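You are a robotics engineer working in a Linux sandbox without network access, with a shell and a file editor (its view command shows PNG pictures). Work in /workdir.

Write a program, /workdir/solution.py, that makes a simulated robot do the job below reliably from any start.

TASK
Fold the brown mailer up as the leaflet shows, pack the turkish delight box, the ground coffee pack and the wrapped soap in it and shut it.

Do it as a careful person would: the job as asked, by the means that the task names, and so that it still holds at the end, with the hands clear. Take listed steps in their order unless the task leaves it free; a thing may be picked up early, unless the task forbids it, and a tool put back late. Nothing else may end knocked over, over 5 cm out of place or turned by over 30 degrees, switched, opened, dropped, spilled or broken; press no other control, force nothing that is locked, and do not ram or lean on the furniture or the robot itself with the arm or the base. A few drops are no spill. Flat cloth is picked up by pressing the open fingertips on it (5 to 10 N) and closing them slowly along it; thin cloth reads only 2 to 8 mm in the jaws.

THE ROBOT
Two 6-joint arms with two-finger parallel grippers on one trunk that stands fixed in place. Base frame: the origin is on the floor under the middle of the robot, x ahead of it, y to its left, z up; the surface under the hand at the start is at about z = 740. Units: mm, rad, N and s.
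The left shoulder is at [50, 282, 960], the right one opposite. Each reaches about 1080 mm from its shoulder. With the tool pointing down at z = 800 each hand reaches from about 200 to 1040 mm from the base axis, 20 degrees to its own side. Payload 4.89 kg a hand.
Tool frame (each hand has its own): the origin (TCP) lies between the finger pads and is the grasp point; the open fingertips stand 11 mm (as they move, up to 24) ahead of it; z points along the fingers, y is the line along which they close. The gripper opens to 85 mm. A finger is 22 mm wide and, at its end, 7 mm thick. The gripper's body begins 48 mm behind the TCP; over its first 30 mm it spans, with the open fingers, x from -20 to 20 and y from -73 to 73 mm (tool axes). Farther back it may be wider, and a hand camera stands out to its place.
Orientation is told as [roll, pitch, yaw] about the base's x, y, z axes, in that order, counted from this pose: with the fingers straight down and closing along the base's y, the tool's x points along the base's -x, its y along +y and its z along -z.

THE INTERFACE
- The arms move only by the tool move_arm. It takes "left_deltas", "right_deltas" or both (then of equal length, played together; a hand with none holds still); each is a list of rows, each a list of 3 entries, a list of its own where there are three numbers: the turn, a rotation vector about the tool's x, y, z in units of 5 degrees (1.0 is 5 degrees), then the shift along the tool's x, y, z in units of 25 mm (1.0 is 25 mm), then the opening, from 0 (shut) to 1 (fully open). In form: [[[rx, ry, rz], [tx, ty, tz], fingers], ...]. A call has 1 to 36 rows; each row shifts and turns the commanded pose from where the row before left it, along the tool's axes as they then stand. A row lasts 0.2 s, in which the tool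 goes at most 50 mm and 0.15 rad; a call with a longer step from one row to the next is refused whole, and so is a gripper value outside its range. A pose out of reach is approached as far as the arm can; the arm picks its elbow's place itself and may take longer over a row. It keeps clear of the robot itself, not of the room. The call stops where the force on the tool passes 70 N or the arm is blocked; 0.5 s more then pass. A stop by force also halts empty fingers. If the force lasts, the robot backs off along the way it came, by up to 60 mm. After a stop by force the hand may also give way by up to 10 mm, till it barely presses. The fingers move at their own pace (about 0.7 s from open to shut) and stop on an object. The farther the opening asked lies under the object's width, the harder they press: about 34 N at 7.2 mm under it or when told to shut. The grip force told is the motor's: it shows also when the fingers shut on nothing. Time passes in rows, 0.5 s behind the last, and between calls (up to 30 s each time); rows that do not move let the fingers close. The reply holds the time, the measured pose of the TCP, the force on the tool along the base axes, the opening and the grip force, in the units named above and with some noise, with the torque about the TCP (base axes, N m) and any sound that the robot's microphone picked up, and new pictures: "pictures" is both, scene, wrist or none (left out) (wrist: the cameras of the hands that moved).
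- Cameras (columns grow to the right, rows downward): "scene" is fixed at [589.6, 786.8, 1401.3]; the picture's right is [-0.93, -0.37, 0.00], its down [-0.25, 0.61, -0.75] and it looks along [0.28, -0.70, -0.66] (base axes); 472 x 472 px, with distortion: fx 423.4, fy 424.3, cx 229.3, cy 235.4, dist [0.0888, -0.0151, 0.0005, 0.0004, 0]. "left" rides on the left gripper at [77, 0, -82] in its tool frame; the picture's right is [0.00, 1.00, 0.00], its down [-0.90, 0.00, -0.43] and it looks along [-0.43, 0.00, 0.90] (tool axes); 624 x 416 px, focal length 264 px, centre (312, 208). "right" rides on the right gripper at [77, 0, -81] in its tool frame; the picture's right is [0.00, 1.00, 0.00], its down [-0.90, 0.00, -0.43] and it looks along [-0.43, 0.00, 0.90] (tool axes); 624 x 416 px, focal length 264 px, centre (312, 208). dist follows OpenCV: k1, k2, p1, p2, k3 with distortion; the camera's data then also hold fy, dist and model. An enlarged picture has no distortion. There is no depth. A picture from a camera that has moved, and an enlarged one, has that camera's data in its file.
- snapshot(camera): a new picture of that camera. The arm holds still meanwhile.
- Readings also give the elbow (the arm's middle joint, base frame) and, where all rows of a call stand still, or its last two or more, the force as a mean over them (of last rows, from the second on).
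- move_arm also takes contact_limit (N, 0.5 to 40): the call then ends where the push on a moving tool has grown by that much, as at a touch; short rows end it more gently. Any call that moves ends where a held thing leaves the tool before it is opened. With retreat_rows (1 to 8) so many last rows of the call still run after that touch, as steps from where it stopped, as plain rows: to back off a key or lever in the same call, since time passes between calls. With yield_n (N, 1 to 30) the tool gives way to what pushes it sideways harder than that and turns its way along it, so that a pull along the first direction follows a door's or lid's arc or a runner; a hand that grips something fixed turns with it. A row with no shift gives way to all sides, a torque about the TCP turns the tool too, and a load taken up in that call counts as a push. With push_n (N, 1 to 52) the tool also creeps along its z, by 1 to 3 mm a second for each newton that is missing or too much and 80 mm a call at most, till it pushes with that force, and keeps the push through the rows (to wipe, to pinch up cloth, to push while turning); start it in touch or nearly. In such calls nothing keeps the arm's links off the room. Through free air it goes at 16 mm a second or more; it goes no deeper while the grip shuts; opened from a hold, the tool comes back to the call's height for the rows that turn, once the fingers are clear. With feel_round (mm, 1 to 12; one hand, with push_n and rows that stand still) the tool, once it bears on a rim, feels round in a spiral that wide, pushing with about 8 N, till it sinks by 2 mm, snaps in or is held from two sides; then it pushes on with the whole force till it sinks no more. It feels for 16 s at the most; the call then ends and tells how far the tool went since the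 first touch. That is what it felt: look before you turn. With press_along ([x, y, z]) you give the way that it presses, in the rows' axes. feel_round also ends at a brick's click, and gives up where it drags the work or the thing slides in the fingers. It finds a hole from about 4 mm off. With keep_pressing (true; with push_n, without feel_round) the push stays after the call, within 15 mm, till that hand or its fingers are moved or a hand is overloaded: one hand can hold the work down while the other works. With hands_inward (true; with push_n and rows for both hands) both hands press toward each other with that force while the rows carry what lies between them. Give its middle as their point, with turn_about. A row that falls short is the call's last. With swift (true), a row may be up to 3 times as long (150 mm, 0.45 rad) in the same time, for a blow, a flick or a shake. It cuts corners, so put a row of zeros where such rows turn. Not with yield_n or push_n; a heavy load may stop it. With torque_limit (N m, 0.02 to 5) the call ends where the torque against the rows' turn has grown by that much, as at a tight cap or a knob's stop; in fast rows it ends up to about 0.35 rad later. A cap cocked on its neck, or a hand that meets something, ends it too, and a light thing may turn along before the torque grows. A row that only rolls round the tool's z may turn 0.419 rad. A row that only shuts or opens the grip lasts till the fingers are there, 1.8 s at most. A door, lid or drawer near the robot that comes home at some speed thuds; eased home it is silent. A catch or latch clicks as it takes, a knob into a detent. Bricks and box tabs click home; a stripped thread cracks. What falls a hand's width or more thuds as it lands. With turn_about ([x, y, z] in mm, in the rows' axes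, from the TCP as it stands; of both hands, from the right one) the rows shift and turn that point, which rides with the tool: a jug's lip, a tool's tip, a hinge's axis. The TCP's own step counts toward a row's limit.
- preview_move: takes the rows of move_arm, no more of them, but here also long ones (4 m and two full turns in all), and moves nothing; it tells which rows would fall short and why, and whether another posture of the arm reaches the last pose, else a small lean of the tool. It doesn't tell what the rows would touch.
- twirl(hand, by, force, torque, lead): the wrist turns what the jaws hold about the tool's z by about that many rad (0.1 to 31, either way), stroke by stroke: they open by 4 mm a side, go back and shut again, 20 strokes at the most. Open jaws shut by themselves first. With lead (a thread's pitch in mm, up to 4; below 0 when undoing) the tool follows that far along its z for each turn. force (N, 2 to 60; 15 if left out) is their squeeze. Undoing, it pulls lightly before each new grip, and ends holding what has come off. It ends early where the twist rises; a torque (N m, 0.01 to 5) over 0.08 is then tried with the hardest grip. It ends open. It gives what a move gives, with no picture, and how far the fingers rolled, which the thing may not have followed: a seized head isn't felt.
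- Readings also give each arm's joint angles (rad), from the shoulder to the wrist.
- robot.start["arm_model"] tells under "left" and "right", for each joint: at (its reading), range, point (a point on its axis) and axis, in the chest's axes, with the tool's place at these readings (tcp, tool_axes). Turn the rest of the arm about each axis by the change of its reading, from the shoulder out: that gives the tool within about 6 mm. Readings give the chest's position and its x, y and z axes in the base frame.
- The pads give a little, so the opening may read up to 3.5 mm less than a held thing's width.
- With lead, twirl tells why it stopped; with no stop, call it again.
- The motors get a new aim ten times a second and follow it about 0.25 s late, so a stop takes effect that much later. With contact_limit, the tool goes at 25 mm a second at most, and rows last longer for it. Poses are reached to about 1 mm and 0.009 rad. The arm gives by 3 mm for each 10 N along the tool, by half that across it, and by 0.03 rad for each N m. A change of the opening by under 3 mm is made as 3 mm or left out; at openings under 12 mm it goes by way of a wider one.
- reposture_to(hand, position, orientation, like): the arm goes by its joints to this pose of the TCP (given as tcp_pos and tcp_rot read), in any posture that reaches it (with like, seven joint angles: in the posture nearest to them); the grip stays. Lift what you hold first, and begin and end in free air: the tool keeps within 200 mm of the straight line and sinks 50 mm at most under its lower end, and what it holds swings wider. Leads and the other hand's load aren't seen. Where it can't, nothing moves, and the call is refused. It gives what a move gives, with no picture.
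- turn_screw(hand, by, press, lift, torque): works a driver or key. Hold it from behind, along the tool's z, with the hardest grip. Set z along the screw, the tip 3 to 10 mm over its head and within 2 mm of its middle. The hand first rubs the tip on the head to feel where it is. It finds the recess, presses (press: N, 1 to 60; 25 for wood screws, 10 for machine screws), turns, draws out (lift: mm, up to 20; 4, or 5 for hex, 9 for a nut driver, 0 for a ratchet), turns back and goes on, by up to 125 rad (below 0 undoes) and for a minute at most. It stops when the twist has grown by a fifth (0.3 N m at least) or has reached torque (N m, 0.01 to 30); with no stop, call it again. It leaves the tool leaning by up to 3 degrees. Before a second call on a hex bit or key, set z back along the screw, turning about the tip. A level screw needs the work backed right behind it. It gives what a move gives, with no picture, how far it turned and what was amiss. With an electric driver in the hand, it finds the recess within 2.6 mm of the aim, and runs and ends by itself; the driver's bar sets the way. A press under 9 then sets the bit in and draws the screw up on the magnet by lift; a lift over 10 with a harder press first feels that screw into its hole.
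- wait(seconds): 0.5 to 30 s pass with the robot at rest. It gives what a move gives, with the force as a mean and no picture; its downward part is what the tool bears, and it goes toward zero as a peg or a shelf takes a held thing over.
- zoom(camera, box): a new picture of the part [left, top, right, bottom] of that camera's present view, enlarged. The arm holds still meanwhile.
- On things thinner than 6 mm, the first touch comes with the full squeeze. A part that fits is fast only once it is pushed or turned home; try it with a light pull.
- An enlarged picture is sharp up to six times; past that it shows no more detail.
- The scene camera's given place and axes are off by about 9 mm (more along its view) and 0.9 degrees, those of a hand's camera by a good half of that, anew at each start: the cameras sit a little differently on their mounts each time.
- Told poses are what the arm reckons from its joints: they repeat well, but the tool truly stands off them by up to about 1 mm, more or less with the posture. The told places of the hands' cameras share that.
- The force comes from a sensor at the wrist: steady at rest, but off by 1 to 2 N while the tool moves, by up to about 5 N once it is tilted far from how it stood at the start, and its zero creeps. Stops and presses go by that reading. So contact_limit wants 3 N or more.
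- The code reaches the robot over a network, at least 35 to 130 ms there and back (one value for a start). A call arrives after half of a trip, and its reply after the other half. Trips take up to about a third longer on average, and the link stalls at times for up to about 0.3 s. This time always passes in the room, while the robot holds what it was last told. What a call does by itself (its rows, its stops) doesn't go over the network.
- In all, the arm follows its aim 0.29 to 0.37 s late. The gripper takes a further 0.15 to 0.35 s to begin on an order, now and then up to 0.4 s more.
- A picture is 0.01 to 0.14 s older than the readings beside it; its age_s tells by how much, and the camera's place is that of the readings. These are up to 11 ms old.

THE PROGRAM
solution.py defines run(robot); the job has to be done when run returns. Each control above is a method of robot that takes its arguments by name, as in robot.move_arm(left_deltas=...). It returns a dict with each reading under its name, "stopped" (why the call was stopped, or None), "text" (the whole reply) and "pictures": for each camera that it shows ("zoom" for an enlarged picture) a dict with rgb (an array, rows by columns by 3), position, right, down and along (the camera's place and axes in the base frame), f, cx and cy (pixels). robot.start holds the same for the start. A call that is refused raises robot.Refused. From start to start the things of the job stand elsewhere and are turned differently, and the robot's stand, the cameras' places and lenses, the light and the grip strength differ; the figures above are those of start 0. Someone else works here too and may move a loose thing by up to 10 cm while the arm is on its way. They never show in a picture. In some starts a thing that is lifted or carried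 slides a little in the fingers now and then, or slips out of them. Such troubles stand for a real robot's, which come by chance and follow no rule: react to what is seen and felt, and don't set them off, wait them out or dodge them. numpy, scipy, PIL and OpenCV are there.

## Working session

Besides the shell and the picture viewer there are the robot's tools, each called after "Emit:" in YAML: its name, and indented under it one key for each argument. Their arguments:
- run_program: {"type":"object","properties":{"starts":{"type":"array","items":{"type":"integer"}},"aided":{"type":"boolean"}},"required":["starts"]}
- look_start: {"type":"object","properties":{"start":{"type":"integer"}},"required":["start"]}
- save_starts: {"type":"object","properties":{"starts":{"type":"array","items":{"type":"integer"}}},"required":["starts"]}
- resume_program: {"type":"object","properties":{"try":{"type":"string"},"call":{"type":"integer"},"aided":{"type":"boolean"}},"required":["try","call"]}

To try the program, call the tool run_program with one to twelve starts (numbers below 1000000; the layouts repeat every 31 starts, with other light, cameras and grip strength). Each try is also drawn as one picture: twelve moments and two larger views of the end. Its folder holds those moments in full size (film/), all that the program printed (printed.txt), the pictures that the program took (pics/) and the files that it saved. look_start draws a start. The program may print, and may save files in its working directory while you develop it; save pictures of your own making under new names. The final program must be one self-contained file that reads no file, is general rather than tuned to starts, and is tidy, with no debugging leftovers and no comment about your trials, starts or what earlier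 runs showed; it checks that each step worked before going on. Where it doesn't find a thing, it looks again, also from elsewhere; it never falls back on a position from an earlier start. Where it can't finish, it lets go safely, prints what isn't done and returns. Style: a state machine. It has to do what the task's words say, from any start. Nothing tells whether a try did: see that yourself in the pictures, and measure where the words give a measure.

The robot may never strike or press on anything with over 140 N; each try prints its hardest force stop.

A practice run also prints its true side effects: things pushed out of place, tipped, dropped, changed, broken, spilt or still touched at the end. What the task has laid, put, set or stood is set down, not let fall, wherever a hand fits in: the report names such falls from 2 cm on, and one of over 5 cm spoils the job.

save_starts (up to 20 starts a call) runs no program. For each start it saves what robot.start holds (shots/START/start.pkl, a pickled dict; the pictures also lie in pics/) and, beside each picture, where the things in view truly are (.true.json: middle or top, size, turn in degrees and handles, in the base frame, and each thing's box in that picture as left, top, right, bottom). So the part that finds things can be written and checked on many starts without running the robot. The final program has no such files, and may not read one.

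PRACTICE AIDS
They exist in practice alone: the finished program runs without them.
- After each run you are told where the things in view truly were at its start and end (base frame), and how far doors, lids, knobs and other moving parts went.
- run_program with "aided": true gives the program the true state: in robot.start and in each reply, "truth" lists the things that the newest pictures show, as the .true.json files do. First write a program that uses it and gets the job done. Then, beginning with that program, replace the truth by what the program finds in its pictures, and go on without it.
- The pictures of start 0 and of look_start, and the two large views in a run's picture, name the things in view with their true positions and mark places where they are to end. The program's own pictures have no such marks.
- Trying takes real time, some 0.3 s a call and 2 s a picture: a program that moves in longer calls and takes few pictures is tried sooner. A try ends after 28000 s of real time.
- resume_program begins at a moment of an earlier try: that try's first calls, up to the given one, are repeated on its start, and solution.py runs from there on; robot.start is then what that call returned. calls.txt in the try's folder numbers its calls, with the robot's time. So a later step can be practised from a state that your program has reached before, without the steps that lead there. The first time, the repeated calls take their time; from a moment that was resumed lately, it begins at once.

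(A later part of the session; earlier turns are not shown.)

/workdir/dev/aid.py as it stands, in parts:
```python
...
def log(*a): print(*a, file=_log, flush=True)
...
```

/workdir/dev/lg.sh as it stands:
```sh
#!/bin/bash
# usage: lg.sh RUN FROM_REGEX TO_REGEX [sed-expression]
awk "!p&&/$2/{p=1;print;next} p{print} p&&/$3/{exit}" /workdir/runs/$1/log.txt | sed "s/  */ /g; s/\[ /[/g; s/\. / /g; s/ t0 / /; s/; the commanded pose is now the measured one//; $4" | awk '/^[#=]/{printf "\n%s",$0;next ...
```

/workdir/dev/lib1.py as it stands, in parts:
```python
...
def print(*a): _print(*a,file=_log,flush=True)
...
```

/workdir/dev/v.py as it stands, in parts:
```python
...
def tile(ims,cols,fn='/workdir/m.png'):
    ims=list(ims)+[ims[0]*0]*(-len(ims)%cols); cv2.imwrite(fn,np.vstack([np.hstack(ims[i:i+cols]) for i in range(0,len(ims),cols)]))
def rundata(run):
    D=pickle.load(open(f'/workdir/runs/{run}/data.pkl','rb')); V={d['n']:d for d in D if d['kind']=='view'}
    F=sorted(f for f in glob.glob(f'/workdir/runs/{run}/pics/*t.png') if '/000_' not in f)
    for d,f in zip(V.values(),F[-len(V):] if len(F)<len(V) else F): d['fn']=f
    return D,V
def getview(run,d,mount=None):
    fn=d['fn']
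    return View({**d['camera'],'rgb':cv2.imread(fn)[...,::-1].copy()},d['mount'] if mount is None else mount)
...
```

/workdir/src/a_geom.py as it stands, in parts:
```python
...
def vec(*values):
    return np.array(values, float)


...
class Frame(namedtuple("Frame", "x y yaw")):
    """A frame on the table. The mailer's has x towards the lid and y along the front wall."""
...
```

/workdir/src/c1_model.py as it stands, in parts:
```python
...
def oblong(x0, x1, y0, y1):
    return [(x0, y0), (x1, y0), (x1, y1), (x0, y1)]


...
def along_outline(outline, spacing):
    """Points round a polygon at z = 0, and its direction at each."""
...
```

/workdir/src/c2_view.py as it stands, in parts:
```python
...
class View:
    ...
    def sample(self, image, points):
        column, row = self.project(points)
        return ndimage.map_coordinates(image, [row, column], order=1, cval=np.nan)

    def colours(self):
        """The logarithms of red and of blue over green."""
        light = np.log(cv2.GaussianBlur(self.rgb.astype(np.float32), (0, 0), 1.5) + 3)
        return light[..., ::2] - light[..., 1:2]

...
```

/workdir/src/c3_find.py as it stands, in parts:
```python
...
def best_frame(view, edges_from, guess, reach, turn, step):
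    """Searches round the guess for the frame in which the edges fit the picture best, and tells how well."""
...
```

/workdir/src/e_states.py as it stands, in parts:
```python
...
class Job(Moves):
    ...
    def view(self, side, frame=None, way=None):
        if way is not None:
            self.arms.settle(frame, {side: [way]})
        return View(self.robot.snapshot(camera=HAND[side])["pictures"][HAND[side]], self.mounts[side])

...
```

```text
truly, parts that move: brown mailer left front ear turns from 90 (shut) to 0 (open) degrees: -0 at the start, -76.9 to 160.7 on the way, 89.5 at the end; brown mailer front wall turns from 90 (shut) to 0 (open) degrees: 0 at the start, -0.5 to 162.4 on the way, 89.2 at the end; brown mailer right front ear turns from 90 (shut) to 0 (open) degrees: -0 at the start, -76.9 to 164 on the way, 89.5 at the end; brown mailer left outer wall turns from 90 (shut) to 0 (open) degrees: 0 at the start, -0.1 to 90 on the way, 89.6 at the end; brown mailer left wall top turns from 90 (shut) to 0 (open) degrees: 0 at the start, -0.8 to 98.8 on the way, 90.8 at the end; brown mailer left inner wall turns from 90 (shut) to 0 (open) degrees: 0 at the start, 0 to 110.3 on the way, 88.6 at the end; brown mailer right outer wall turns from 90 (shut) to 0 (open) degrees: 0 at the start, 0 to 90.1 on the way, 89.6 at the end; brown mailer left back ear turns from 90 (shut) to 0 (open) degrees: 0 at the start, -77.2 to 161 on the way, 89.5 at the end
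The mailer is folded, packed and shut.

start 27: the program ran to its end; ended at 525 s after 407 calls; force stops 0; side effects: none; picture: runs/026_start27/film.png
truly, at the start (base frame, mm): brown mailer middle [715.0, 270.0, 741.0], turned -70.0 degrees; turkish delight box middle [694.0, -221.0, 755.0], turned 4.0 degrees; brown mailer inside top [718.0, 271.0, 743.0], turned -70.0 degrees; ground coffee pack middle [785.0, -151.0, 754.0], turned 4.0 degrees; wrapped soap middle [681.0, -97.0, 754.0], turned 4.0 degrees; cream goods tray middle [735.0, -159.0, 747.0], turned 4.0 degrees; brown mailer left front ear middle [586.0, 352.0, 741.0], turned to -0.0 degrees (shut 90.0, open 0.0); brown mailer front wall middle [628.0, 237.0, 741.0], turned to 0.0 degrees (shut 90.0, open 0.0); brown mailer left outer wall middle [670.0, 391.0, 741.0], turned to 0.0 degrees (shut 90.0, open 0.0); brown mailer left wall top middle [658.0, 424.0, 741.0], turned to 0.0 degrees (shut 90.0, open 0.0); brown mailer left inner wall middle [646.0, 456.0, 741.0], turned to 0.0 degrees (shut 90.0, open 0.0); brown mailer right front ear middle [671.0, 123.0, 741.0], turned to -0.0 degrees (shut 90.0, open 0.0); brown mailer left back ear middle [758.0, 416.0, 741.0], turned to 0.0 degrees (shut 90.0, open 0.0); brown mailer back wall middle [802.0, 302.0, 741.0], turned to -0.0 degrees (shut 90.0, open 0.0); brown mailer right outer wall middle [760.0, 148.0, 741.0], turned to 0.0 degrees (shut 90.0, open 0.0); brown mailer right inner wall middle [784.0, 83.0, 741.0], turned to 0.0 degrees (shut 90.0, open 0.0)
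truly, at the end (base frame, mm): brown mailer right wall top middle [686.0, 59.0, 805.0], turned to 88.6 degrees (shut 90.0, open 0.0); brown mailer left wall top middle [696.0, 249.0, 805.0], turned to 89.8 degrees (shut 90.0, open 0.0); brown mailer right outer wall middle [686.0, 56.0, 773.0], turned to 89.6 degrees (shut 90.0, open 0.0); brown mailer left outer wall middle [696.0, 252.0, 773.0], turned to 89.6 degrees (shut 90.0, open 0.0); brown mailer right lid wing middle [687.0, 67.0, 779.0], turned to 89.0 degrees (shut 90.0, open 0.0); brown mailer left lid wing middle [695.0, 241.0, 779.0], turned to 89.0 degrees (shut 90.0, open 0.0); brown mailer right inner wall middle [686.0, 63.0, 774.0], turned to 90.8 degrees (shut 90.0, open 0.0); brown mailer left inner wall middle [695.0, 245.0, 774.0], turned to 89.6 degrees (shut 90.0, open 0.0); cream goods tray middle [735.0, -159.0, 747.0], turned 4.0 degrees; brown mailer lid middle [691.0, 154.0, 803.0], turned to 90.5 degrees (shut 90.0, open 0.0); brown mailer tuck flap middle [632.0, 157.0, 773.0], turned to 89.1 degrees (shut 90.0, open 0.0); brown mailer front wall middle [629.0, 157.0, 773.0], turned to 89.2 degrees (shut 90.0, open 0.0); brown mailer back wall middle [752.0, 151.0, 773.0], turned to 91.2 degrees (shut 90.0, open 0.0)
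truly, parts that move: brown mailer left front ear turns from 90 (shut) to 0 (open) degrees: -0 at the start, -76 to 163.3 on the way, 89.5 at the end; brown mailer front wall turns from 90 (shut) to 0 (open) degrees: 0 at the start, -0.6 to 162.2 on the way, 89.2 at the end; brown mailer left outer wall turns from 90 (shut) to 0 (open) degrees: 0 at the start, 0 to 90.4 on the way, 89.6 at the end; brown mailer left wall top turns from 90 (shut) to 0 (open) degrees: 0 at the start, -0.7 to 99.1 on the way, 89.8 at the end; brown mailer left inner wall turns from 90 (shut) to 0 (open) degrees: 0 at the start, 0 to 107.9 on the way, 89.6 at the end; brown mailer right front ear turns from 90 (shut) to 0 (open) degrees: -0 at the start, -76 to 164.6 on the way, 89.5 at the end; brown mailer left back ear turns from 90 (shut) to 0 (open) degrees: 0 at the start, -77.6 to 155.4 on the way, 89.5 at the end; brown mailer back wall turns from 90 (shut) to 0 (open) degrees: -0 at the start, -0 to 162.4 on the way, 91.2 at the end
The mailer is folded, packed and shut.

start 28: the program ran to its end; ended at 524 s after 399 calls; force stops 0; side effects: none; picture: runs/026_start28/film.png
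truly, at the start (base frame, mm): brown mailer middle [755.0, 305.0, 741.0], turned -88.0 degrees; turkish delight box middle [710.0, -20.0, 755.0], turned -90.0 degrees; brown mailer inside top [759.0, 306.0, 743.0], turned -88.0 degrees; ground coffee pack middle [775.0, -115.0, 754.0], turned -90.0 degrees; wrapped soap middle [835.0, -15.0, 754.0], turned -90.0 degrees; brown mailer left front ear middle [659.0, 425.0, 741.0], turned to -0.0 degrees (shut 90.0, open 0.0); brown mailer front wall middle [662.0, 302.0, 741.0], turned to 0.0 degrees (shut 90.0, open 0.0); brown mailer left outer wall middle [751.0, 435.0, 741.0], turned to 0.0 degrees (shut 90.0, open 0.0); cream goods tray middle [770.0, -65.0, 747.0], turned -90.0 degrees; brown mailer left wall top middle [749.0, 470.0, 741.0], turned to 0.0 degrees (shut 90.0, open 0.0); brown mailer left inner wall middle [748.0, 505.0, 741.0], turned to 0.0 degrees (shut 90.0, open 0.0); brown mailer right front ear middle [667.0, 180.0, 741.0], turned to -0.0 degrees (shut 90.0, open 0.0); brown mailer left back ear middle [842.0, 431.0, 741.0], turned to 0.0 degrees (shut 90.0, open 0.0); brown mailer right inner wall middle [762.0, 106.0, 741.0], turned to 0.0 degrees (shut 90.0, open 0.0); brown mailer right outer wall middle [759.0, 176.0, 741.0], turned to 0.0 degrees (shut 90.0, open 0.0); brown mailer back wall middle [848.0, 309.0, 741.0], turned to -0.0 degrees (shut 90.0, open 0.0)
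truly, at the end (base frame, mm): brown mailer right wall top middle [688.0, 137.0, 805.0], turned to 89.3 degrees (shut 90.0, open 0.0); brown mailer left wall top middle [682.0, 327.0, 805.0], turned to 90.3 degrees (shut 90.0, open 0.0); brown mailer right outer wall middle [688.0, 134.0, 773.0], turned to 89.6 degrees (shut 90.0, open 0.0); brown mailer left outer wall middle [682.0, 331.0, 773.0], turned to 89.6 degrees (shut 90.0, open 0.0); brown mailer right lid wing middle [688.0, 145.0, 779.0], turned to 89.0 degrees (shut 90.0, open 0.0); brown mailer right inner wall middle [688.0, 141.0, 774.0], turned to 90.0 degrees (shut 90.0, open 0.0); brown mailer left lid wing middle [682.0, 320.0, 779.0], turned to 89.0 degrees (shut 90.0, open 0.0); brown mailer left inner wall middle [682.0, 324.0, 773.0], turned to 89.1 degrees (shut 90.0, open 0.0); cream goods tray middle [770.0, -65.0, 747.0], turned -90.0 degrees; brown mailer lid middle [685.0, 232.0, 802.0], turned to 91.0 degrees (shut 90.0, open 0.0); brown mailer front wall middle [623.0, 230.0, 773.0], turned to 89.2 degrees (shut 90.0, open 0.0); brown mailer tuck flap middle [626.0, 230.0, 772.0], turned to 88.6 degrees (shut 90.0, open 0.0); brown mailer back wall middle [746.0, 234.0, 773.0], turned to 91.2 degrees (shut 90.0, open 0.0)
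truly, parts that move: brown mailer left front ear turns from 90 (shut) to 0 (open) degrees: -0 at the start, -76.2 to 164.6 on the way, 89.5 at the end; brown mailer front wall turns from 90 (shut) to 0 (open) degrees: 0 at the start, -0.6 to 162.2 on the way, 89.2 at the end; brown mailer left outer wall turns from 90 (shut) to 0 (open) degrees: 0 at the start, -0.3 to 90.4 on the way, 89.6 at the end; brown mailer left wall top turns from 90 (shut) to 0 (open) degrees: 0 at the start, -0.7 to 99.4 on the way, 90.3 at the end; brown mailer left inner wall turns from 90 (shut) to 0 (open) degrees: 0 at the start, 0 to 101.9 on the way, 89.1 at the end; brown mailer right front ear turns from 90 (shut) to 0 (open) degrees: -0 at the start, -76.2 to 163.2 on the way, 89.5 at the end; brown mailer left back ear turns from 90 (shut) to 0 (open) degrees: 0 at the start, -77.1 to 156.3 on the way, 89.5 at the end; brown mailer right inner wall turns from 90 (shut) to 0 (open) degrees: 0 at the start, -0.1 to 110.1 on the way, 90 at the end
The mailer is folded, packed and shut.

start 29: the program ran to its end; ended at 516 s after 403 calls; force stops 0; side effects: none; picture: runs/026_start29/film.png
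truly, at the start (base frame, mm): brown mailer middle [706.0, 209.0, 741.0], turned -60.0 degrees; turkish delight box middle [709.0, -119.0, 755.0], turned -89.0 degrees; brown mailer inside top [710.0, 211.0, 743.0], turned -60.0 degrees; ground coffee pack middle [777.0, -212.0, 754.0], turned -89.0 degrees; wrapped soap middle [834.0, -111.0, 754.0], turned -89.0 degrees; brown mailer left front ear middle [566.0, 270.0, 741.0], turned to -0.0 degrees (shut 90.0, open 0.0); brown mailer front wall middle [626.0, 163.0, 741.0], turned to 0.0 degrees (shut 90.0, open 0.0); cream goods tray middle [770.0, -162.0, 747.0], turned -89.0 degrees; brown mailer left outer wall middle [642.0, 322.0, 741.0], turned to 0.0 degrees (shut 90.0, open 0.0); brown mailer left wall top middle [625.0, 352.0, 741.0], turned to 0.0 degrees (shut 90.0, open 0.0); brown mailer left inner wall middle [608.0, 382.0, 741.0], turned to 0.0 degrees (shut 90.0, open 0.0); brown mailer left back ear middle [726.0, 361.0, 741.0], turned to 0.0 degrees (shut 90.0, open 0.0); brown mailer right front ear middle [687.0, 57.0, 741.0], turned to -0.0 degrees (shut 90.0, open 0.0); brown mailer back wall middle [787.0, 255.0, 741.0], turned to -0.0 degrees (shut 90.0, open 0.0); brown mailer right outer wall middle [770.0, 96.0, 741.0], turned to 0.0 degrees (shut 90.0, open 0.0); brown mailer right wall top middle [788.0, 66.0, 741.0], turned to 0.0 degrees (shut 90.0, open 0.0)
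truly, at the end (base frame, mm): brown mailer right wall top middle [692.0, 57.0, 804.0], turned to 92.6 degrees (shut 90.0, open 0.0); brown mailer left wall top middle [694.0, 247.0, 804.0], turned to 93.0 degrees (shut 90.0, open 0.0); brown mailer right outer wall middle [692.0, 53.0, 773.0], turned to 89.6 degrees (shut 90.0, open 0.0); brown mailer right lid wing middle [692.0, 64.0, 779.0], turned to 89.0 degrees (shut 90.0, open 0.0); brown mailer left outer wall middle [694.0, 250.0, 773.0], turned to 89.6 degrees (shut 90.0, open 0.0); brown mailer right inner wall middle [692.0, 60.0, 773.0], turned to 86.8 degrees (shut 90.0, open 0.0); brown mailer left lid wing middle [694.0, 239.0, 779.0], turned to 89.0 degrees (shut 90.0, open 0.0); brown mailer left inner wall middle [694.0, 243.0, 773.0], turned to 86.4 degrees (shut 90.0, open 0.0); brown mailer lid middle [693.0, 152.0, 803.0], turned to 90.6 degrees (shut 90.0, open 0.0); cream goods tray middle [770.0, -162.0, 747.0], turned -89.0 degrees; brown mailer front wall middle [631.0, 153.0, 773.0], turned to 89.2 degrees (shut 90.0, open 0.0); brown mailer tuck flap middle [634.0, 153.0, 773.0], turned to 89.0 degrees (shut 90.0, open 0.0); brown mailer back wall middle [754.0, 151.0, 773.0], turned to 91.2 degrees (shut 90.0, open 0.0)
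truly, parts that move: brown mailer left front ear turns from 90 (shut) to 0 (open) degrees: -0 at the start, -76.6 to 164.2 on the way, 89.5 at the end; brown mailer front wall turns from 90 (shut) to 0 (open) degrees: 0 at the start, -0.3 to 162.3 on the way, 89.2 at the end; brown mailer left outer wall turns from 90 (shut) to 0 (open) degrees: 0 at the start, -0.1 to 90.4 on the way, 89.6 at the end; brown mailer left wall top turns from 90 (shut) to 0 (open) degrees: 0 at the start, -0.8 to 99.5 on the way, 93 at the end; brown mailer left inner wall turns from 90 (shut) to 0 (open) degrees: 0 at the start, 0 to 110 on the way, 86.4 at the end; brown mailer left back ear turns from 90 (shut) to 0 (open) degrees: 0 at the start, -76.6 to 155.1 on the way, 89.5 at the end; brown mailer right front ear turns from 90 (shut) to 0 (open) degrees: -0 at the start, -76.6 to 166 on the way, 89.5 at the end; brown mailer back wall turns from 90 (shut) to 0 (open) degrees: -0 at the start, -0.1 to 162.1 on the way, 91.2 at the end
The mailer is folded, packed and shut.

start 30: the program ran to its end; ended at 491 s after 399 calls; force stops 0; side effects: none; picture: runs/026_start30/film.png
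truly, at the start (base frame, mm): brown mailer middle [726.0, 171.0, 741.0], turned -82.0 degrees; turkish delight box middle [673.0, -152.0, 755.0], turned -91.0 degrees; brown mailer inside top [730.0, 172.0, 743.0], turned -82.0 degrees; ground coffee pack middle [737.0, -248.0, 754.0], turned -91.0 degrees; wrapped soap middle [798.0, -148.0, 754.0], turned -91.0 degrees; brown mailer front wall middle [635.0, 158.0, 741.0], turned to 0.0 degrees (shut 90.0, open 0.0); brown mailer left front ear middle [618.0, 279.0, 741.0], turned to -0.0 degrees (shut 90.0, open 0.0); cream goods tray middle [733.0, -198.0, 747.0], turned -91.0 degrees; brown mailer right front ear middle [654.0, 37.0, 741.0], turned to -0.0 degrees (shut 90.0, open 0.0); brown mailer left outer wall middle [708.0, 300.0, 741.0], turned to 0.0 degrees (shut 90.0, open 0.0); brown mailer left wall top middle [703.0, 335.0, 741.0], turned to 0.0 degrees (shut 90.0, open 0.0); brown mailer right outer wall middle [745.0, 43.0, 741.0], turned to 0.0 degrees (shut 90.0, open 0.0); brown mailer left inner wall middle [698.0, 369.0, 741.0], turned to 0.0 degrees (shut 90.0, open 0.0); brown mailer back wall middle [819.0, 185.0, 741.0], turned to -0.0 degrees (shut 90.0, open 0.0); brown mailer right wall top middle [750.0, 8.0, 741.0], turned to 0.0 degrees (shut 90.0, open 0.0); brown mailer left back ear middle [799.0, 306.0, 741.0], turned to 0.0 degrees (shut 90.0, open 0.0)
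truly, at the end (base frame, mm): brown mailer right wall top middle [691.0, 54.0, 805.0], turned to 87.6 degrees (shut 90.0, open 0.0); brown mailer left wall top middle [681.0, 244.0, 804.0], turned to 93.0 degrees (shut 90.0, open 0.0); brown mailer right outer wall middle [692.0, 50.0, 773.0], turned to 89.6 degrees (shut 90.0, open 0.0); brown mailer right lid wing middle [691.0, 62.0, 780.0], turned to 89.0 degrees (shut 90.0, open 0.0); brown mailer left outer wall middle [681.0, 247.0, 773.0], turned to 89.6 degrees (shut 90.0, open 0.0); brown mailer left lid wing middle [681.0, 236.0, 780.0], turned to 89.0 degrees (shut 90.0, open 0.0); brown mailer right inner wall middle [691.0, 58.0, 774.0], turned to 91.7 degrees (shut 90.0, open 0.0); brown mailer left inner wall middle [681.0, 240.0, 773.0], turned to 86.3 degrees (shut 90.0, open 0.0); brown mailer lid middle [686.0, 149.0, 804.0], turned to 89.6 degrees (shut 90.0, open 0.0); cream goods tray middle [733.0, -198.0, 747.0], turned -91.0 degrees; brown mailer tuck flap middle [627.0, 146.0, 775.0], turned to 90.0 degrees (shut 90.0, open 0.0); brown mailer front wall middle [624.0, 146.0, 773.0], turned to 89.1 degrees (shut 90.0, open 0.0); brown mailer back wall middle [747.0, 152.0, 773.0], turned to 91.2 degrees (shut 90.0, open 0.0)
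truly, parts that move: brown mailer front wall turns from 90 (shut) to 0 (open) degrees: 0 at the start, -1.4 to 161.7 on the way, 89.1 at the end; brown mailer left front ear turns from 90 (shut) to 0 (open) degrees: -0 at the start, -73.5 to 164.4 on the way, 89.5 at the end; brown mailer right front ear turns from 90 (shut) to 0 (open) degrees: -0 at the start, -73.5 to 163.2 on the way, 89.5 at the end; brown mailer left outer wall turns from 90 (shut) to 0 (open) degrees: 0 at the start, 0 to 90.4 on the way, 89.6 at the end; brown mailer left wall top turns from 90 (shut) to 0 (open) degrees: 0 at the start, -0.7 to 99.3 on the way, 93 at the end; brown mailer right outer wall turns from 90 (shut) to 0 (open) degrees: 0 at the start, 0 to 90.4 on the way, 89.6 at the end; brown mailer left inner wall turns from 90 (shut) to 0 (open) degrees: 0 at the start, 0 to 109.6 on the way, 86.3 at the end; brown mailer back wall turns from 90 (shut) to 0 (open) degrees: -0 at the start, -0.2 to 162.2 on the way, 91.2 at the end
The mailer is folded, packed and shut.
```

```bash
cd /workdir && grep -n "WRONG" runs/026_*/log.txt | sed 's/  */ /g' | cut -c1-170 | head -40; W=240 dev/lg.sh 026_start19 "== roll_sides" "TROUBLE"; python3 - <<'P'
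exec(open('/workdir/dev/v.py').read())
D,V=rundata('026_start19'); last=None
for d in V.values():
    t=d['truth']; cur=(tuple(t['cream goods tray']['centre']),t['cream goods tray']['yaw'],tuple(t['wrapped soap']['centre']))
    if cur!=last: print(d['n'],d['who'],cur,d['hands'][-1][0])
    last=cur
P
```

```text
runs/026_start18/log.txt:163: SEE #176 right (635.4,234.7,0.7) score 0.149 0.7s err [-3.6 -0.3 0.7] BW=81/82 RFE=86/86 RBE=80/156 WRONG
runs/026_start18/log.txt:259: GOOD #263 turkish delight box (708.8,-125.8,90.8) score 0.127 err [-1.2 -5.8 0.8] WRONG
runs/026_start18/log.txt:300: GOOD #296 ground coffee pack (770.7,-216.2,0.3) score 0.171 err [-4.3 -1.2 0.3] WRONG
runs/026_start18/log.txt:339: GOOD #329 wrapped soap (829.9,-113.4,0.7) score 0.117 err [-5.1 1.6 0.7] WRONG
runs/026_start19/log.txt:175: SEE #190 right (638.0,280.6,-0.8) score 0.150 0.5s err [1. 1.6 0.2] BW=82/82 RFE=87/86 RBE=84/162 WRONG
runs/026_start19/log.txt:311: GOOD #321 turkish delight box (657.8,-54.3,86.8) score 0.107 err [-3.2 -1.3 -0.2] WRONG
runs/026_start19/log.txt:351: GOOD #354 ground coffee pack (720.5,-147.4,-3.2) score 0.075 err [ 0.5 3.6 -0.2] WRONG
runs/026_start19/log.txt:455: SEE #446 left (691.7,204.6,-1.2) score 0.099 0.5s err [-1.3 2.6 -0. ] LID=-3/-2 LLW=-5/1 WRONG
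runs/026_start19/log.txt:456: SEE #446 left (691.7,204.6,-1.2) score 0.099 1.8s err [-1.3 2.6 -0. ] LID=-3/-2 LLW=-5/1 WRONG
runs/026_start19/log.txt:494: SEE #484 left (692.0,207.2,-1.2) score 0.131 0.8s err [-1. 2.2 -0.3] LID=93/91 TF=108/89 WRONG
runs/026_start21/log.txt:168: SEE #183 right (637.7,235.4,0.5) score 0.151 0.7s err [-2.3 -0.6 1.5] BW=82/82 RFE=86/86 RBE=86/158 WRONG
runs/026_start21/log.txt:259: GOOD #268 turkish delight box (707.8,-170.1,90.6) score 0.108 err [-2.2 -0.1 0.6] WRONG
runs/026_start24/log.txt:163: SEE #176 right (636.0,233.0,-0.7) score 0.158 0.6s err [-1. 1. 0.3] BW=80/81 RFE=87/87 RBE=79/155 WRONG
runs/026_start24/log.txt:251: GOOD #259 turkish delight box (705.8,-170.9,89.5) score 0.126 err [-4.2 -0.9 -0.5] WRONG
runs/026_start24/log.txt:359: SEE #347 right (691.2,149.4,-0.0) score 0.157 0.5s err [-0.8 0.4 -0. ] LID=1/1 RLW=-5/1 WRONG
runs/026_start24/log.txt:378: SEE #367 left (690.9,150.5,-1.9) score 0.132 0.5s err [-1.1 0.5 -0.5] LID=-3/-2 LLW=-5/1 WRONG
runs/026_start24/log.txt:413: SEE #403 left (688.9,152.6,-2.4) score 0.158 0.7s err [-2.1 0.6 -0.6] LID=91/91 TF=107/89 WRONG
runs/026_start25/log.txt:163: SEE #176 right (688.6,234.6,0.4) score 0.145 0.7s err [-2.4 -0.4 1.4] BW=79/80 RFE=86/86 RBE=80/155 WRONG
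runs/026_start25/log.txt:381: SEE #370 left (699.9,150.6,-0.7) score 0.140 0.5s err [-1.1 -0.4 0.5] LID=-2/-2 LLW=-6/1 WRONG
runs/026_start26/log.txt:162: SEE #176 right (636.8,235.1,-0.0) score 0.155 0.6s err [-1.2 -0.9 1. ] BW=80/81 RFE=87/86 RBE=81/157 WRONG
runs/026_start26/log.txt:376: SEE #367 left (689.3,149.8,-0.6) score 0.147 0.5s err [-0.7 -0.2 0. ] LID=-1/-2 LLW=-5/1 WRONG
runs/026_start26/log.txt:414: SEE #405 left (688.8,150.6,-0.2) score 0.169 0.8s err [-1.2 -0.4 0.1] LID=93/90 TF=83/90 WRONG
runs/026_start27/log.txt:157: SEE #169 right (637.9,233.0,-0.4) score 0.141 0.6s err [-1.1 -0. 0.6] BW=81/82 RFE=87/87 RBE=81/157 WRONG
runs/026_start27/log.txt:361: SEE #346 right (690.1,148.7,0.1) score 0.146 0.4s err [-0.9 -0.3 -0.2] LID=0/1 RLW=-5/1 WRONG
runs/026_start28/log.txt:155: SEE #167 right (634.9,310.0,0.8) score 0.143 0.6s err [-2.1 0. 0.8] BW=81/81 RFE=86/86 RBE=82/158 WRONG
runs/026_start28/log.txt:352: SEE #340 right (687.4,232.1,0.9) score 0.149 0.5s err [-0.6 0.1 0.9] LID=0/1 RLW=-5/1 WRONG
runs/026_start28/log.txt:371: SEE #360 left (686.0,232.1,1.5) score 0.119 0.5s err [-1. 0.1 1.2] LID=-1/-2 LLW=-9/1 WRONG
runs/026_start28/log.txt:406: SEE #396 left (684.0,232.1,2.5) score 0.129 0.5s err [-1. 0.1 0.7] LID=91/91 TF=185/89 WRONG
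runs/026_start29/log.txt:157: SEE #169 right (638.4,233.3,-0.7) score 0.134 0.5s err [-0.6 -0.7 0.3] BW=80/81 RFE=90/91 RBE=80/156 WRONG
runs/026_start30/log.txt:155: SEE #167 right (635.5,235.5,1.6) score 0.156 0.6s err [-2.5 -0.5 1.6] BW=81/82 RFE=85/85 RBE=81/158 WRONG
runs/026_start30/log.txt:368: SEE #358 left (686.2,149.0,2.4) score 0.143 0.4s err [-0.8 0. 0.7] LID=-1/-2 LLW=-6/1 WRONG
runs/026_start30/log.txt:406: SEE #396 left (684.0,148.8,4.1) score 0.178 0.8s err [-2. -0.2 0.9] LID=92/90 TF=98/90 WRONG

== roll_sides at call 191 t0
#192 t264 right_back_wall r:[78.5 -209.4 121.8] e[0.3 0 0.9] F[0.6 1 0 ] w0.0 | (638,278,-1.0) BW=91 FW=90 LBE=82 LFE=86 RFE=86
#194 t266 curl_side l:[-61.1 52 39.4] e[0.2 0 -0.2] F[-0.6 -0.5 0.3] w2.9 r:[0.3 -250.9 40.5] e[0.3 -0.9 0.5] F[0.3 0.9 0.1] w0.0 | (638,279,-1.5) t1 BW=90 FW=90 LBE=82 LFE=85
#196 t269 curl_side r:[0.5 -206.5 36.5] e[0.5 -1.5 0.5] F[-0 1 -0.4] w0.0 | (638,279,-1.2) t1 BW=90 FW=90 LBE=82 LFE=85 RBE=85 RFE=86
#198 t270 curl_side l:[-60 47.1 35.7] e[1.3 3.3 8.7] F[-3 8 21.8] w2.9 r:[0.2 -208.6 46.4] e[0.2 -1.1 0.9] F[0.3 1.5 -0.7] w0.0 | (639,274,-1.5) t1 BW=90 FW=90 LBE=82 LFE=85 RBE=85 RFE=86
#200 t274 curl_side r:[0.6 -74.8 58.9] e[0.6 -1.6 0.9] F[0.1 0.9 0.1] w61.5 | (639,273,-1.5) BW=90 FW=90 LBE=82 LFE=85 RBE=91 RFE=93
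#202 t279 lock_side r:[0.6 -85.2 26 ] e[0.6 -0.5 -0 ] F[-0 0.2 0.4] w30.4 | (639,273,-1.5) BW=90 FW=90 LBE=82 LFE=85 RBE=96 RFE=98
#204 t281 lock_side r:[1.2 -91.3 25.4] e[1.2 -1.4 0.1] F[0.1 0.9 -0.3] w20.3 | (639,273,-1.5) BW=90 FW=90 LBE=82 LFE=85 RBE=93 RFE=94
#206 t282 lock_side r:[0.8 -95.8 25.7] e[0.8 -0.8 -0.1] F[0.3 1.3 0 ] w9.3 | (639,273,-1.5) BW=90 FW=90 LBE=82 LFE=85 RBE=94 RFE=94
#208 t285 seat_side r:[39.1 -95.9 28.9] e[1.1 -0.9 -0.1] F[-0.6 1.8 -0.5] w15.1 | (639,273,-1.2) BW=84 FW=90 LBE=82 LFE=85 RBE=93 RFE=86
#210 t287 seat_side r:[41.2 -99.5 29 ] e[3.2 -4.5 0 ] F[2.9 -5.9 -1.1] w3.2 | (641,275,-0.3) BW=85 FW=90 LBE=82 LFE=85 RBE=92 RFE=86
#212 t290 seat_side r:[-21.2 -185.1 144.4] e[0.8 -0.1 0.4] F[-0.4 2.4 -1.2] w30.4 | (641,274,0.0) BW=85 FW=90 LBE=82 LFE=85 RFE=86 |TROUBLE Trouble('the right inner wall does not lie against the outer one')

3 survey ((718.0, -101.0, 747.0), -93.0, (786.0, -55.0, 754.0)) [ 559.1 -300.2 1000.3]
381 pick ((718.0, -101.0, 747.0), -93.0, (733.0, -18.0, 754.0)) [784.8 -53.6 810.9]
413 look ((671.0, -138.0, 763.0), -88.0, (676.0, -44.0, 791.0)) [678.9 -42.8 790.5]
422 look ((671.0, -138.0, 763.0), -88.0, (668.0, 175.0, 753.0)) [653.2 133.7 965.7]
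426 look ((668.0, -104.0, 747.0), -89.0, (668.0, 175.0, 753.0)) [653.5 131.3 965.4]
443 look ((668.0, -104.0, 747.0), -89.0, (668.0, 177.0, 753.0)) [752.3  80.9 874.2]
484 look ((668.0, -104.0, 747.0), -89.0, (667.0, 180.0, 753.0)) [637.4   5.8 914.3]
```

```bash
cd /workdir && sed -n 372,432p runs/026_start19/log.txt | sed "s/  */ /g; s/\[ /[/g; s/\. / /g; s/ t0 / /; s/([0-9]*,[0-9]*,[-0-9.]*) .*FW=.*//" | awk '/^[#=]/{printf "\n%s",$0;next}{printf " |%s",$0}' | cut -c1-330; cat > /tmp/t.py <<'P'
exec(open('/workdir/dev/v.py').read())
run='026_start19'; D,V=rundata(run)
ns=[n for n in V if 378<=n<=414]; print(ns,[ (V[n]['who'],V[n]['side']) for n in ns])
tile([getview(run,V[n]).rgb[...,::-1] for n in ns[-4:]],2)
P
python3 /tmp/t.py
```

```text
#371 t488 look r:[-38.3 -70.5 226.3] e[-0.3 -0.5 1.3] F[0.1 0.9 0 ] w85.3 | SEE #372 right (691.2,201.9,0.6) score 0.143 0.2s err [0.2 1.9 0.3]  | GOOD #372 ground coffee pack (716.2,175.2,-1.2) score 0.121 err [1.2 2.2 -1.2] 
== pack at call 373 t0
#374 t490 park r:[-50.5 -200.6 175.7] e[-0.5 -0.6 0.7] F[0 1.2 0.5] w85.3
#375 t492 find_goods r:[-23.5 -298.3 250.4] e[0.1 0.1 0.4] F[0.4 0.7 0.2] w85.3 |  | GOOD #377 wrapped soap (785.0,-53.3,-2.2) score 0.207 err [-1 1.7 0.8] 
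#379 t495 pick r:[90.9 -256.4 70.9] e[-0.2 -0.2 -1.1] F[-0.1 1.3 0.2] w85.3 | (691,200,0.3) LBE=90 LIW=91 LOW=90 LWT=89 RIW=91 ROW=90 RWT=88 | delight[-0.7 55 14 ] y2 coffee[23.9 -27.1 13 ] y-0 t0 soap[40.9 -218.2 14 ] y-3 t0 | GOOD #381 wrapped soap (735.0,-15.6,-3.5) score 0.169 err [2 2.4 -0.5]  |TROUBLE Trouble('the wrapped 
#383 t498 back_off r:[88.4 -285.9 224.2] e[-0.1 -0.3 0.3] F[0 0.9 -0.3] w85.3 | 
#385 t500 park r:[-50.3 -199.5 175.1] e[-0.3 0.5 0.1] F[0.3 0.8 0.2] w85.3
== pack at call 385 t500
#386 t502 look r:[-38.3 -69.8 224.3] e[-0.3 0.2 -0.7] F[0 0.5 0 ] w85.3 | SEE #387 right (691.6,201.9,0.7) score 0.138 0.3s err [0.6 1.9 0.4]  | GOOD #387 wrapped soap not here; got None 0.000 
#389 t504 look r:[-12.8 -0 225.2] e[0.2 -0 0.2] F[0.5 0.4 0.2] w85.3 | SEE #390 right (691.6,202.4,0.4) score 0.128 0.2s err [0.6 2.4 0.4]  | GOOD #390 wrapped soap not here; got None 0.000 
#392 t507 find_goods r:[-22.7 -298.8 249.2] e[0.4 0.2 -0.8] F[0.2 1 0.2] w85.3 |  | GOOD #394 wrapped soap (733.9,-16.5,-3.2) score 0.203 err [0.9 1.5 -0.2] 
#396 t509 pick r:[41.1 -219.3 71.8] e[0.4 -0.1 -0.2] F[0.1 1 0.3] w85.3 | (691,200,0.3) LBE=90 LIW=91 LOW=90 LWT=89 RIW=91 ROW=90 RWT=88 | delight[-0.7 55 14 ] y2 coffee[23.9 -27.1 13 ] y-0 t0 soap[40.9 -218.2 14 ] y-3 t0 | GOOD #398 wrapped soap (734.4,-15.1,-3.2) score 0.188 err [1.4 2.9 -0.2] 
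#400 t512 pick r:[41.8 -217.3 38.2] e[0.5 0.5 0.2] F[0.1 1.2 0.3] w82.4 | (691,200,0.3) BW=89 LIW=91 LOW=90 LWT=89 RIW=91 ROW=90 RWT=88 | delight[-0.7 55 14 ] y2 coffee[23.9 -27.1 13 ] y-0 t0 soap[40.9 -218.2 14 ] y-3 t0
#402 t514 pick r:[41.9 -216.4 12.7] e[0.7 1.5 0.7] F[-0.1 3.9 2.2] w82.9 | (691,200,0.3) BW=89 LIW=91 LOW=90 LWT=89 RIW=91 ROW=90 RWT=88 | delight[-0.7 55 14 ] y2 coffee[23.9 -27.1 13 ] y-0 t0 soap[40.9 -218.2 14 ] y-3 t0 | GOOD #404 wrapped soap (734.1,-16.1,-3.6) score 0.136 err [1.1 1.9 -0.6] 
#406 t517 pick r:[41.9 -217.5 13.2] e[0.7 0.4 1.2] F[-1 3.9 2.1] w62.9 | (691,200,0.3) BW=89 LIW=91 LOW=90 LWT=89 RIW=91 ROW=90 RWT=88 | delight[-0.7 55 14 ] y2 coffee[23.9 -27.1 13 ] y-0 t0 soap[40.9 -216.2 14 ] y-3 t0
#408 t518 pick r:[41.4 -218.4 49.2] e[0.2 -0.6 -0.8] F[0.2 1 -1.9] w62.3 | (691,200,0.3) BW=89 LIW=91 LOW=90 LWT=89 RIW=91 ROW=90 RWT=88 | delight[-0.7 55 14 ] y2 coffee[23.9 -27.1 13 ] y-0 t0 soap[39.9 -217.2 50 ] y-3 t1
#410 t519 lay r:[-13.6 -244.9 50.9] e[1.4 0.1 -0.1] F[1.4 2.6 -0.4] w62.3 | (691,200,0.3) LIW=91 LOW=90 LWT=89 RIW=91 ROW=90 RWT=88 | delight[-0.7 55 14 ] y2 coffee[23.9 -27.1 13 ] y-0 t0 soap[-15.2 -243.9 51 ] y2 t1
#412 t521 look l:[-49.9 199 174.7] e[0.1 -1 -0.3] F[-1.2 0.7 -0.8] w84.7 | SEE #413 left (690.8,203.4,-0.3) score 0.130 0.2s err [-0.2 3.4 -0.6] 
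#415 t523 lay r:[-31.9 -16.4 96.1] e[0.2 -0.1 -0 ] F[0.1 0.4 -0.3] w61.2 |  | delight[-0.7 55 14 ] y2 coffee[23.9 -27.1 13 ] y-0 t0 soap[-35.1 -12.8 95 ] y2 t12 | TEXT stopped in row 18 (right hand): the force on the tool changed by as much as was asked; the commanded pose now lies on the row's line, as far along as the tool got
#417 t528 lay r:[-19.4 -28.5 21 ] e[0 0 0.] F[-0.3 0.9 0.4] w60.9 |  | delight[-0.7 55 14 ] y2 coffee[23.9 -27.1 13 ] y-0 t0 soap[-22.1 -24.9 20 ] y1 t11
#419 t532 release r:[-35.2 -19.1 130.1] e[0.2 0.1 0.7] F[0.4 0.9 -0.2] w67.6 |  | delight[-1 55 14.] y2 coffee[24 -27 13.] y0 t0 soap[-23 -25 13.] y-1 t0
#421 t533 look r:[-37.2 -70 225.7] e[0.8 0 0.7] F[0.1 1.3 -0.3] w84.7 | SEE #422 right (691.0,201.9,0.6) score 0.138 0.2s err [0 1.9 0.3]  | GOOD #422 wrapped soap (667.4,177.1,-0.9) score 0.149 err [-0.6 2.1 0.1] 
[381, 387, 390, 394, 398, 404, 413] [('pick', -1), ('look', -1), ('look', -1), ('find_goods', -1), ('pick', -1), ('pick', -1), ('look', 1)]
```

View /workdir/m.png

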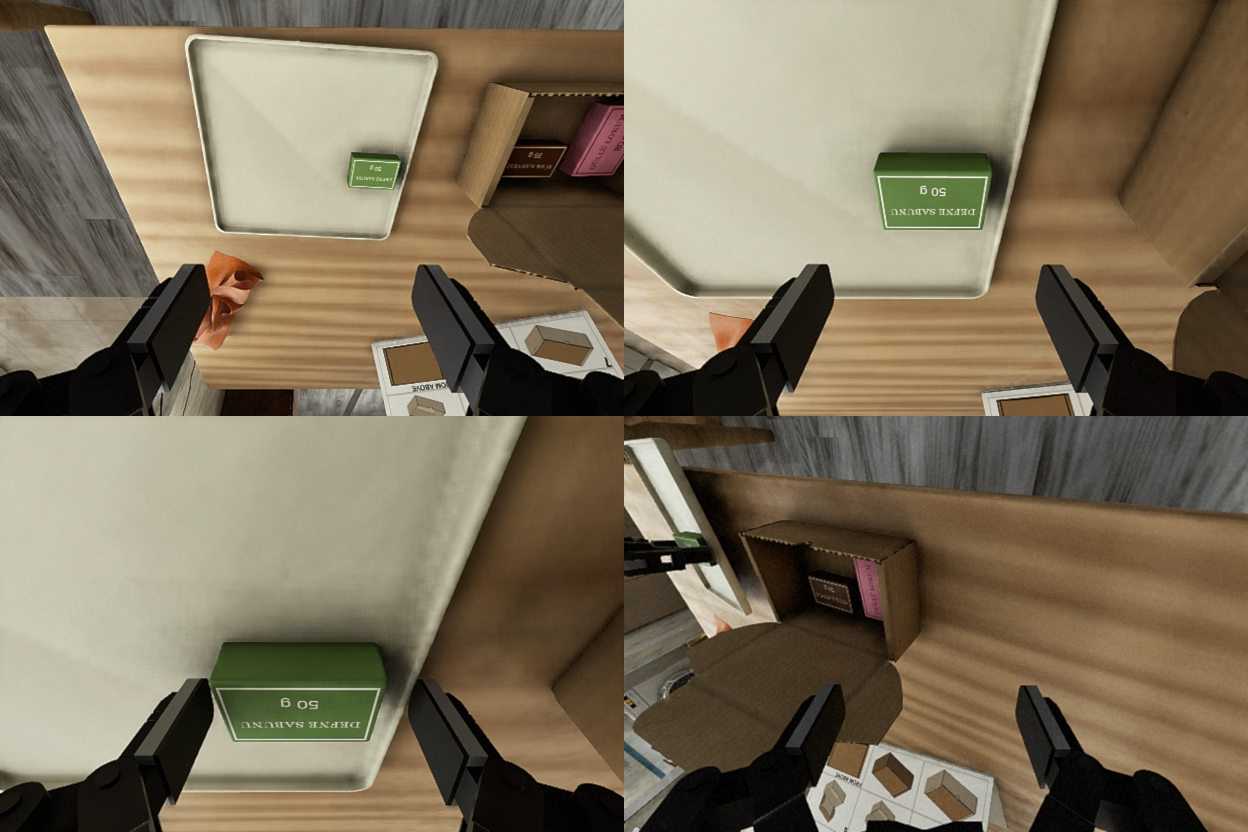

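```bash
cd /workdir && python3 - <<'P'
import re,glob,numpy as np
W=[];F=[]
for fn in sorted(glob.glob('runs/02[3-6]_*/log.txt')):
    L=[l for l in open(fn) if l.startswith('#')]
    for i,l in enumerate(L):
        if ' pick r:' in l and i+1<len(L) and ' lay ' in L[i+1]: W.append((float(re.findall(r'w([\d.]+)',L[i-1])[-1]),float(re.findall(r'w([\d.]+)',l)[-1])))
    C=[l for l in L if 'curl_side' in l and l.count('F[')==2]
    for l in C[1::2]:
        m=re.search(r'e\[(.*?)\] F\[(.*?)\] w',l); F.append((float(m.group(1).split()[2]),float(m.group(2).split()[2])))
W=np.array(W)
for s in (52,60,70): w=W[abs(W[:,0]-s)<4]; print(s,len(w),np.sort(w[:,0]),w[:,1].min())
F=np.array(F); print(np.sort(F[:,0])[[0,1,-6,-5,-4,-3,-2,-1]],np.sort(F[:,1])[[0,1,-6,-5,-4,-3,-2,-1]])
P
cat > /tmp/t.py <<'P'
exec(open('/workdir/dev/v.py').read())
import os
HALF=vec(130,125)
def ft(view, white, guess, reach, inset, h):
    a,b=HALF-inset
    points, directions = along_outline(oblong(-a, a, -b, b), 6); points[:,2]=h
    score, frame = best_frame(view, lambda eye: (points, directions), guess, reach, 90, 8)
    wood = np.clip((view.colours() - white) @ (1, -1), -0.1, 0.5)
    inside, outside = (view.sample(wood, frame.points(points * scale)) for scale in (0.88, 1.12))
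    return score*np.mean(outside-inside>0.05), frame
for inset,h in ((0,13),(1.5,14)):
  R=[]
  for run in sorted(os.listdir('runs'))[::-1]:
    if run[:3] not in ('026','025'): continue
    D,V=rundata(run)
    for d in [d for d in V.values() if d['who']=='find_goods'][:1]:
        v=getview(run,d); t=d['truth']['cream goods tray']; t0=time.time()
        s,f=ft(v,d['white'],Frame(*d['tray']),110,inset,h); R.append((s*100,f.x-t['centre'][0],f.y-t['centre'][1],(f.yaw-t['yaw']+90)%180-90,time.time()-t0))
  print(inset,h); print(np.array(R).T)
P
python3 /tmp/t.py
```

```text
52 31 [51.8 51.8 51.8 51.9 51.9 51.9 51.9 51.9 51.9 51.9 52.  52.  52.  52.
 52.  52.  52.  52.  52.1 52.1 52.1 52.1 52.1 52.1 52.1 52.1 52.1 52.1
 52.2 52.2 52.5] 51.8
60 31 [59.9 59.9 60.  60.  60.  60.  60.  60.  60.  60.  60.  60.  60.  60.
 60.  60.  60.  60.  60.1 60.1 60.1 60.1 60.1 60.1 60.1 60.2 60.2 60.5
 60.5 60.5 62.9] 59.9
70 31 [69.8 69.8 69.8 69.9 69.9 69.9 69.9 69.9 69.9 69.9 69.9 69.9 69.9 69.9
 69.9 70.  70.  70.  70.  70.  70.  70.  70.  70.  70.  70.1 70.1 70.1
 70.1 70.4 70.4] 69.8
[-0.3 -0.3  1.2  1.2  1.3  1.5  8.7  9.2] [-0.2 -0.2  5.1  5.2  6.5  6.6 21.8 21.9]
0 13
[[22.  19.1 18.2 19.9 19.8 20.3 18.2 19.3 16.5 19.3 19.2 20.3 10.1 19.9 20.3 19.8]
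 [ 0.5  1.1  0.4  0.8  0.1 -0.4  0.4  0.4  1.1 -0.2  1.8  0.5 -0.6 -0.   0.1 -0.1]
 [ 0.5  0.2 -0.3  0.5 -0.5 -0.5  0.  -0.5  1.5  0.  -0.1  1.2  2.6 -0.6 -0.8  0.5]
 [ 1.1  0.3  0.5 -0.7  0.1  0.1 -0.5  0.5 -0.4  0.2  0.  -0.3 -0.7 -0.5  0.2 -0.6]
 [ 0.7  0.7  0.7  0.8  0.7  0.8  0.8  0.8  0.7  0.7  0.8  0.7  0.7  0.7  0.7  0.8]]
1.5 14
[[23.3 21.9 19.4 21.  20.6 21.3 19.7 20.4 18.1 20.6 20.8 21.9 10.7 20.7 21.5 21.3]
 [-0.1  0.2  0.3  0.7 -0.1 -1.2 -0.2 -0.6  1.2 -0.2  0.4 -0.3  0.4 -1.  -0.2 -1.1]
 [ 0.6  0.3 -0.3  0.6 -0.5 -0.3 -0.2 -0.6  1.2 -0.2 -0.1  1.   2.  -0.6 -0.9  0.7]
 [ 1.2  0.4  0.7 -0.6 -0.1  0.1 -0.4  0.4 -0.3  0.3  0.1 -0.3 -0.6 -0.4  0.3 -0.6]
 [ 0.7  0.7  0.7  0.7  0.7  0.7  0.7  0.7  0.7  0.7  0.7  0.7  0.7  0.7  0.7  0.7]]
```

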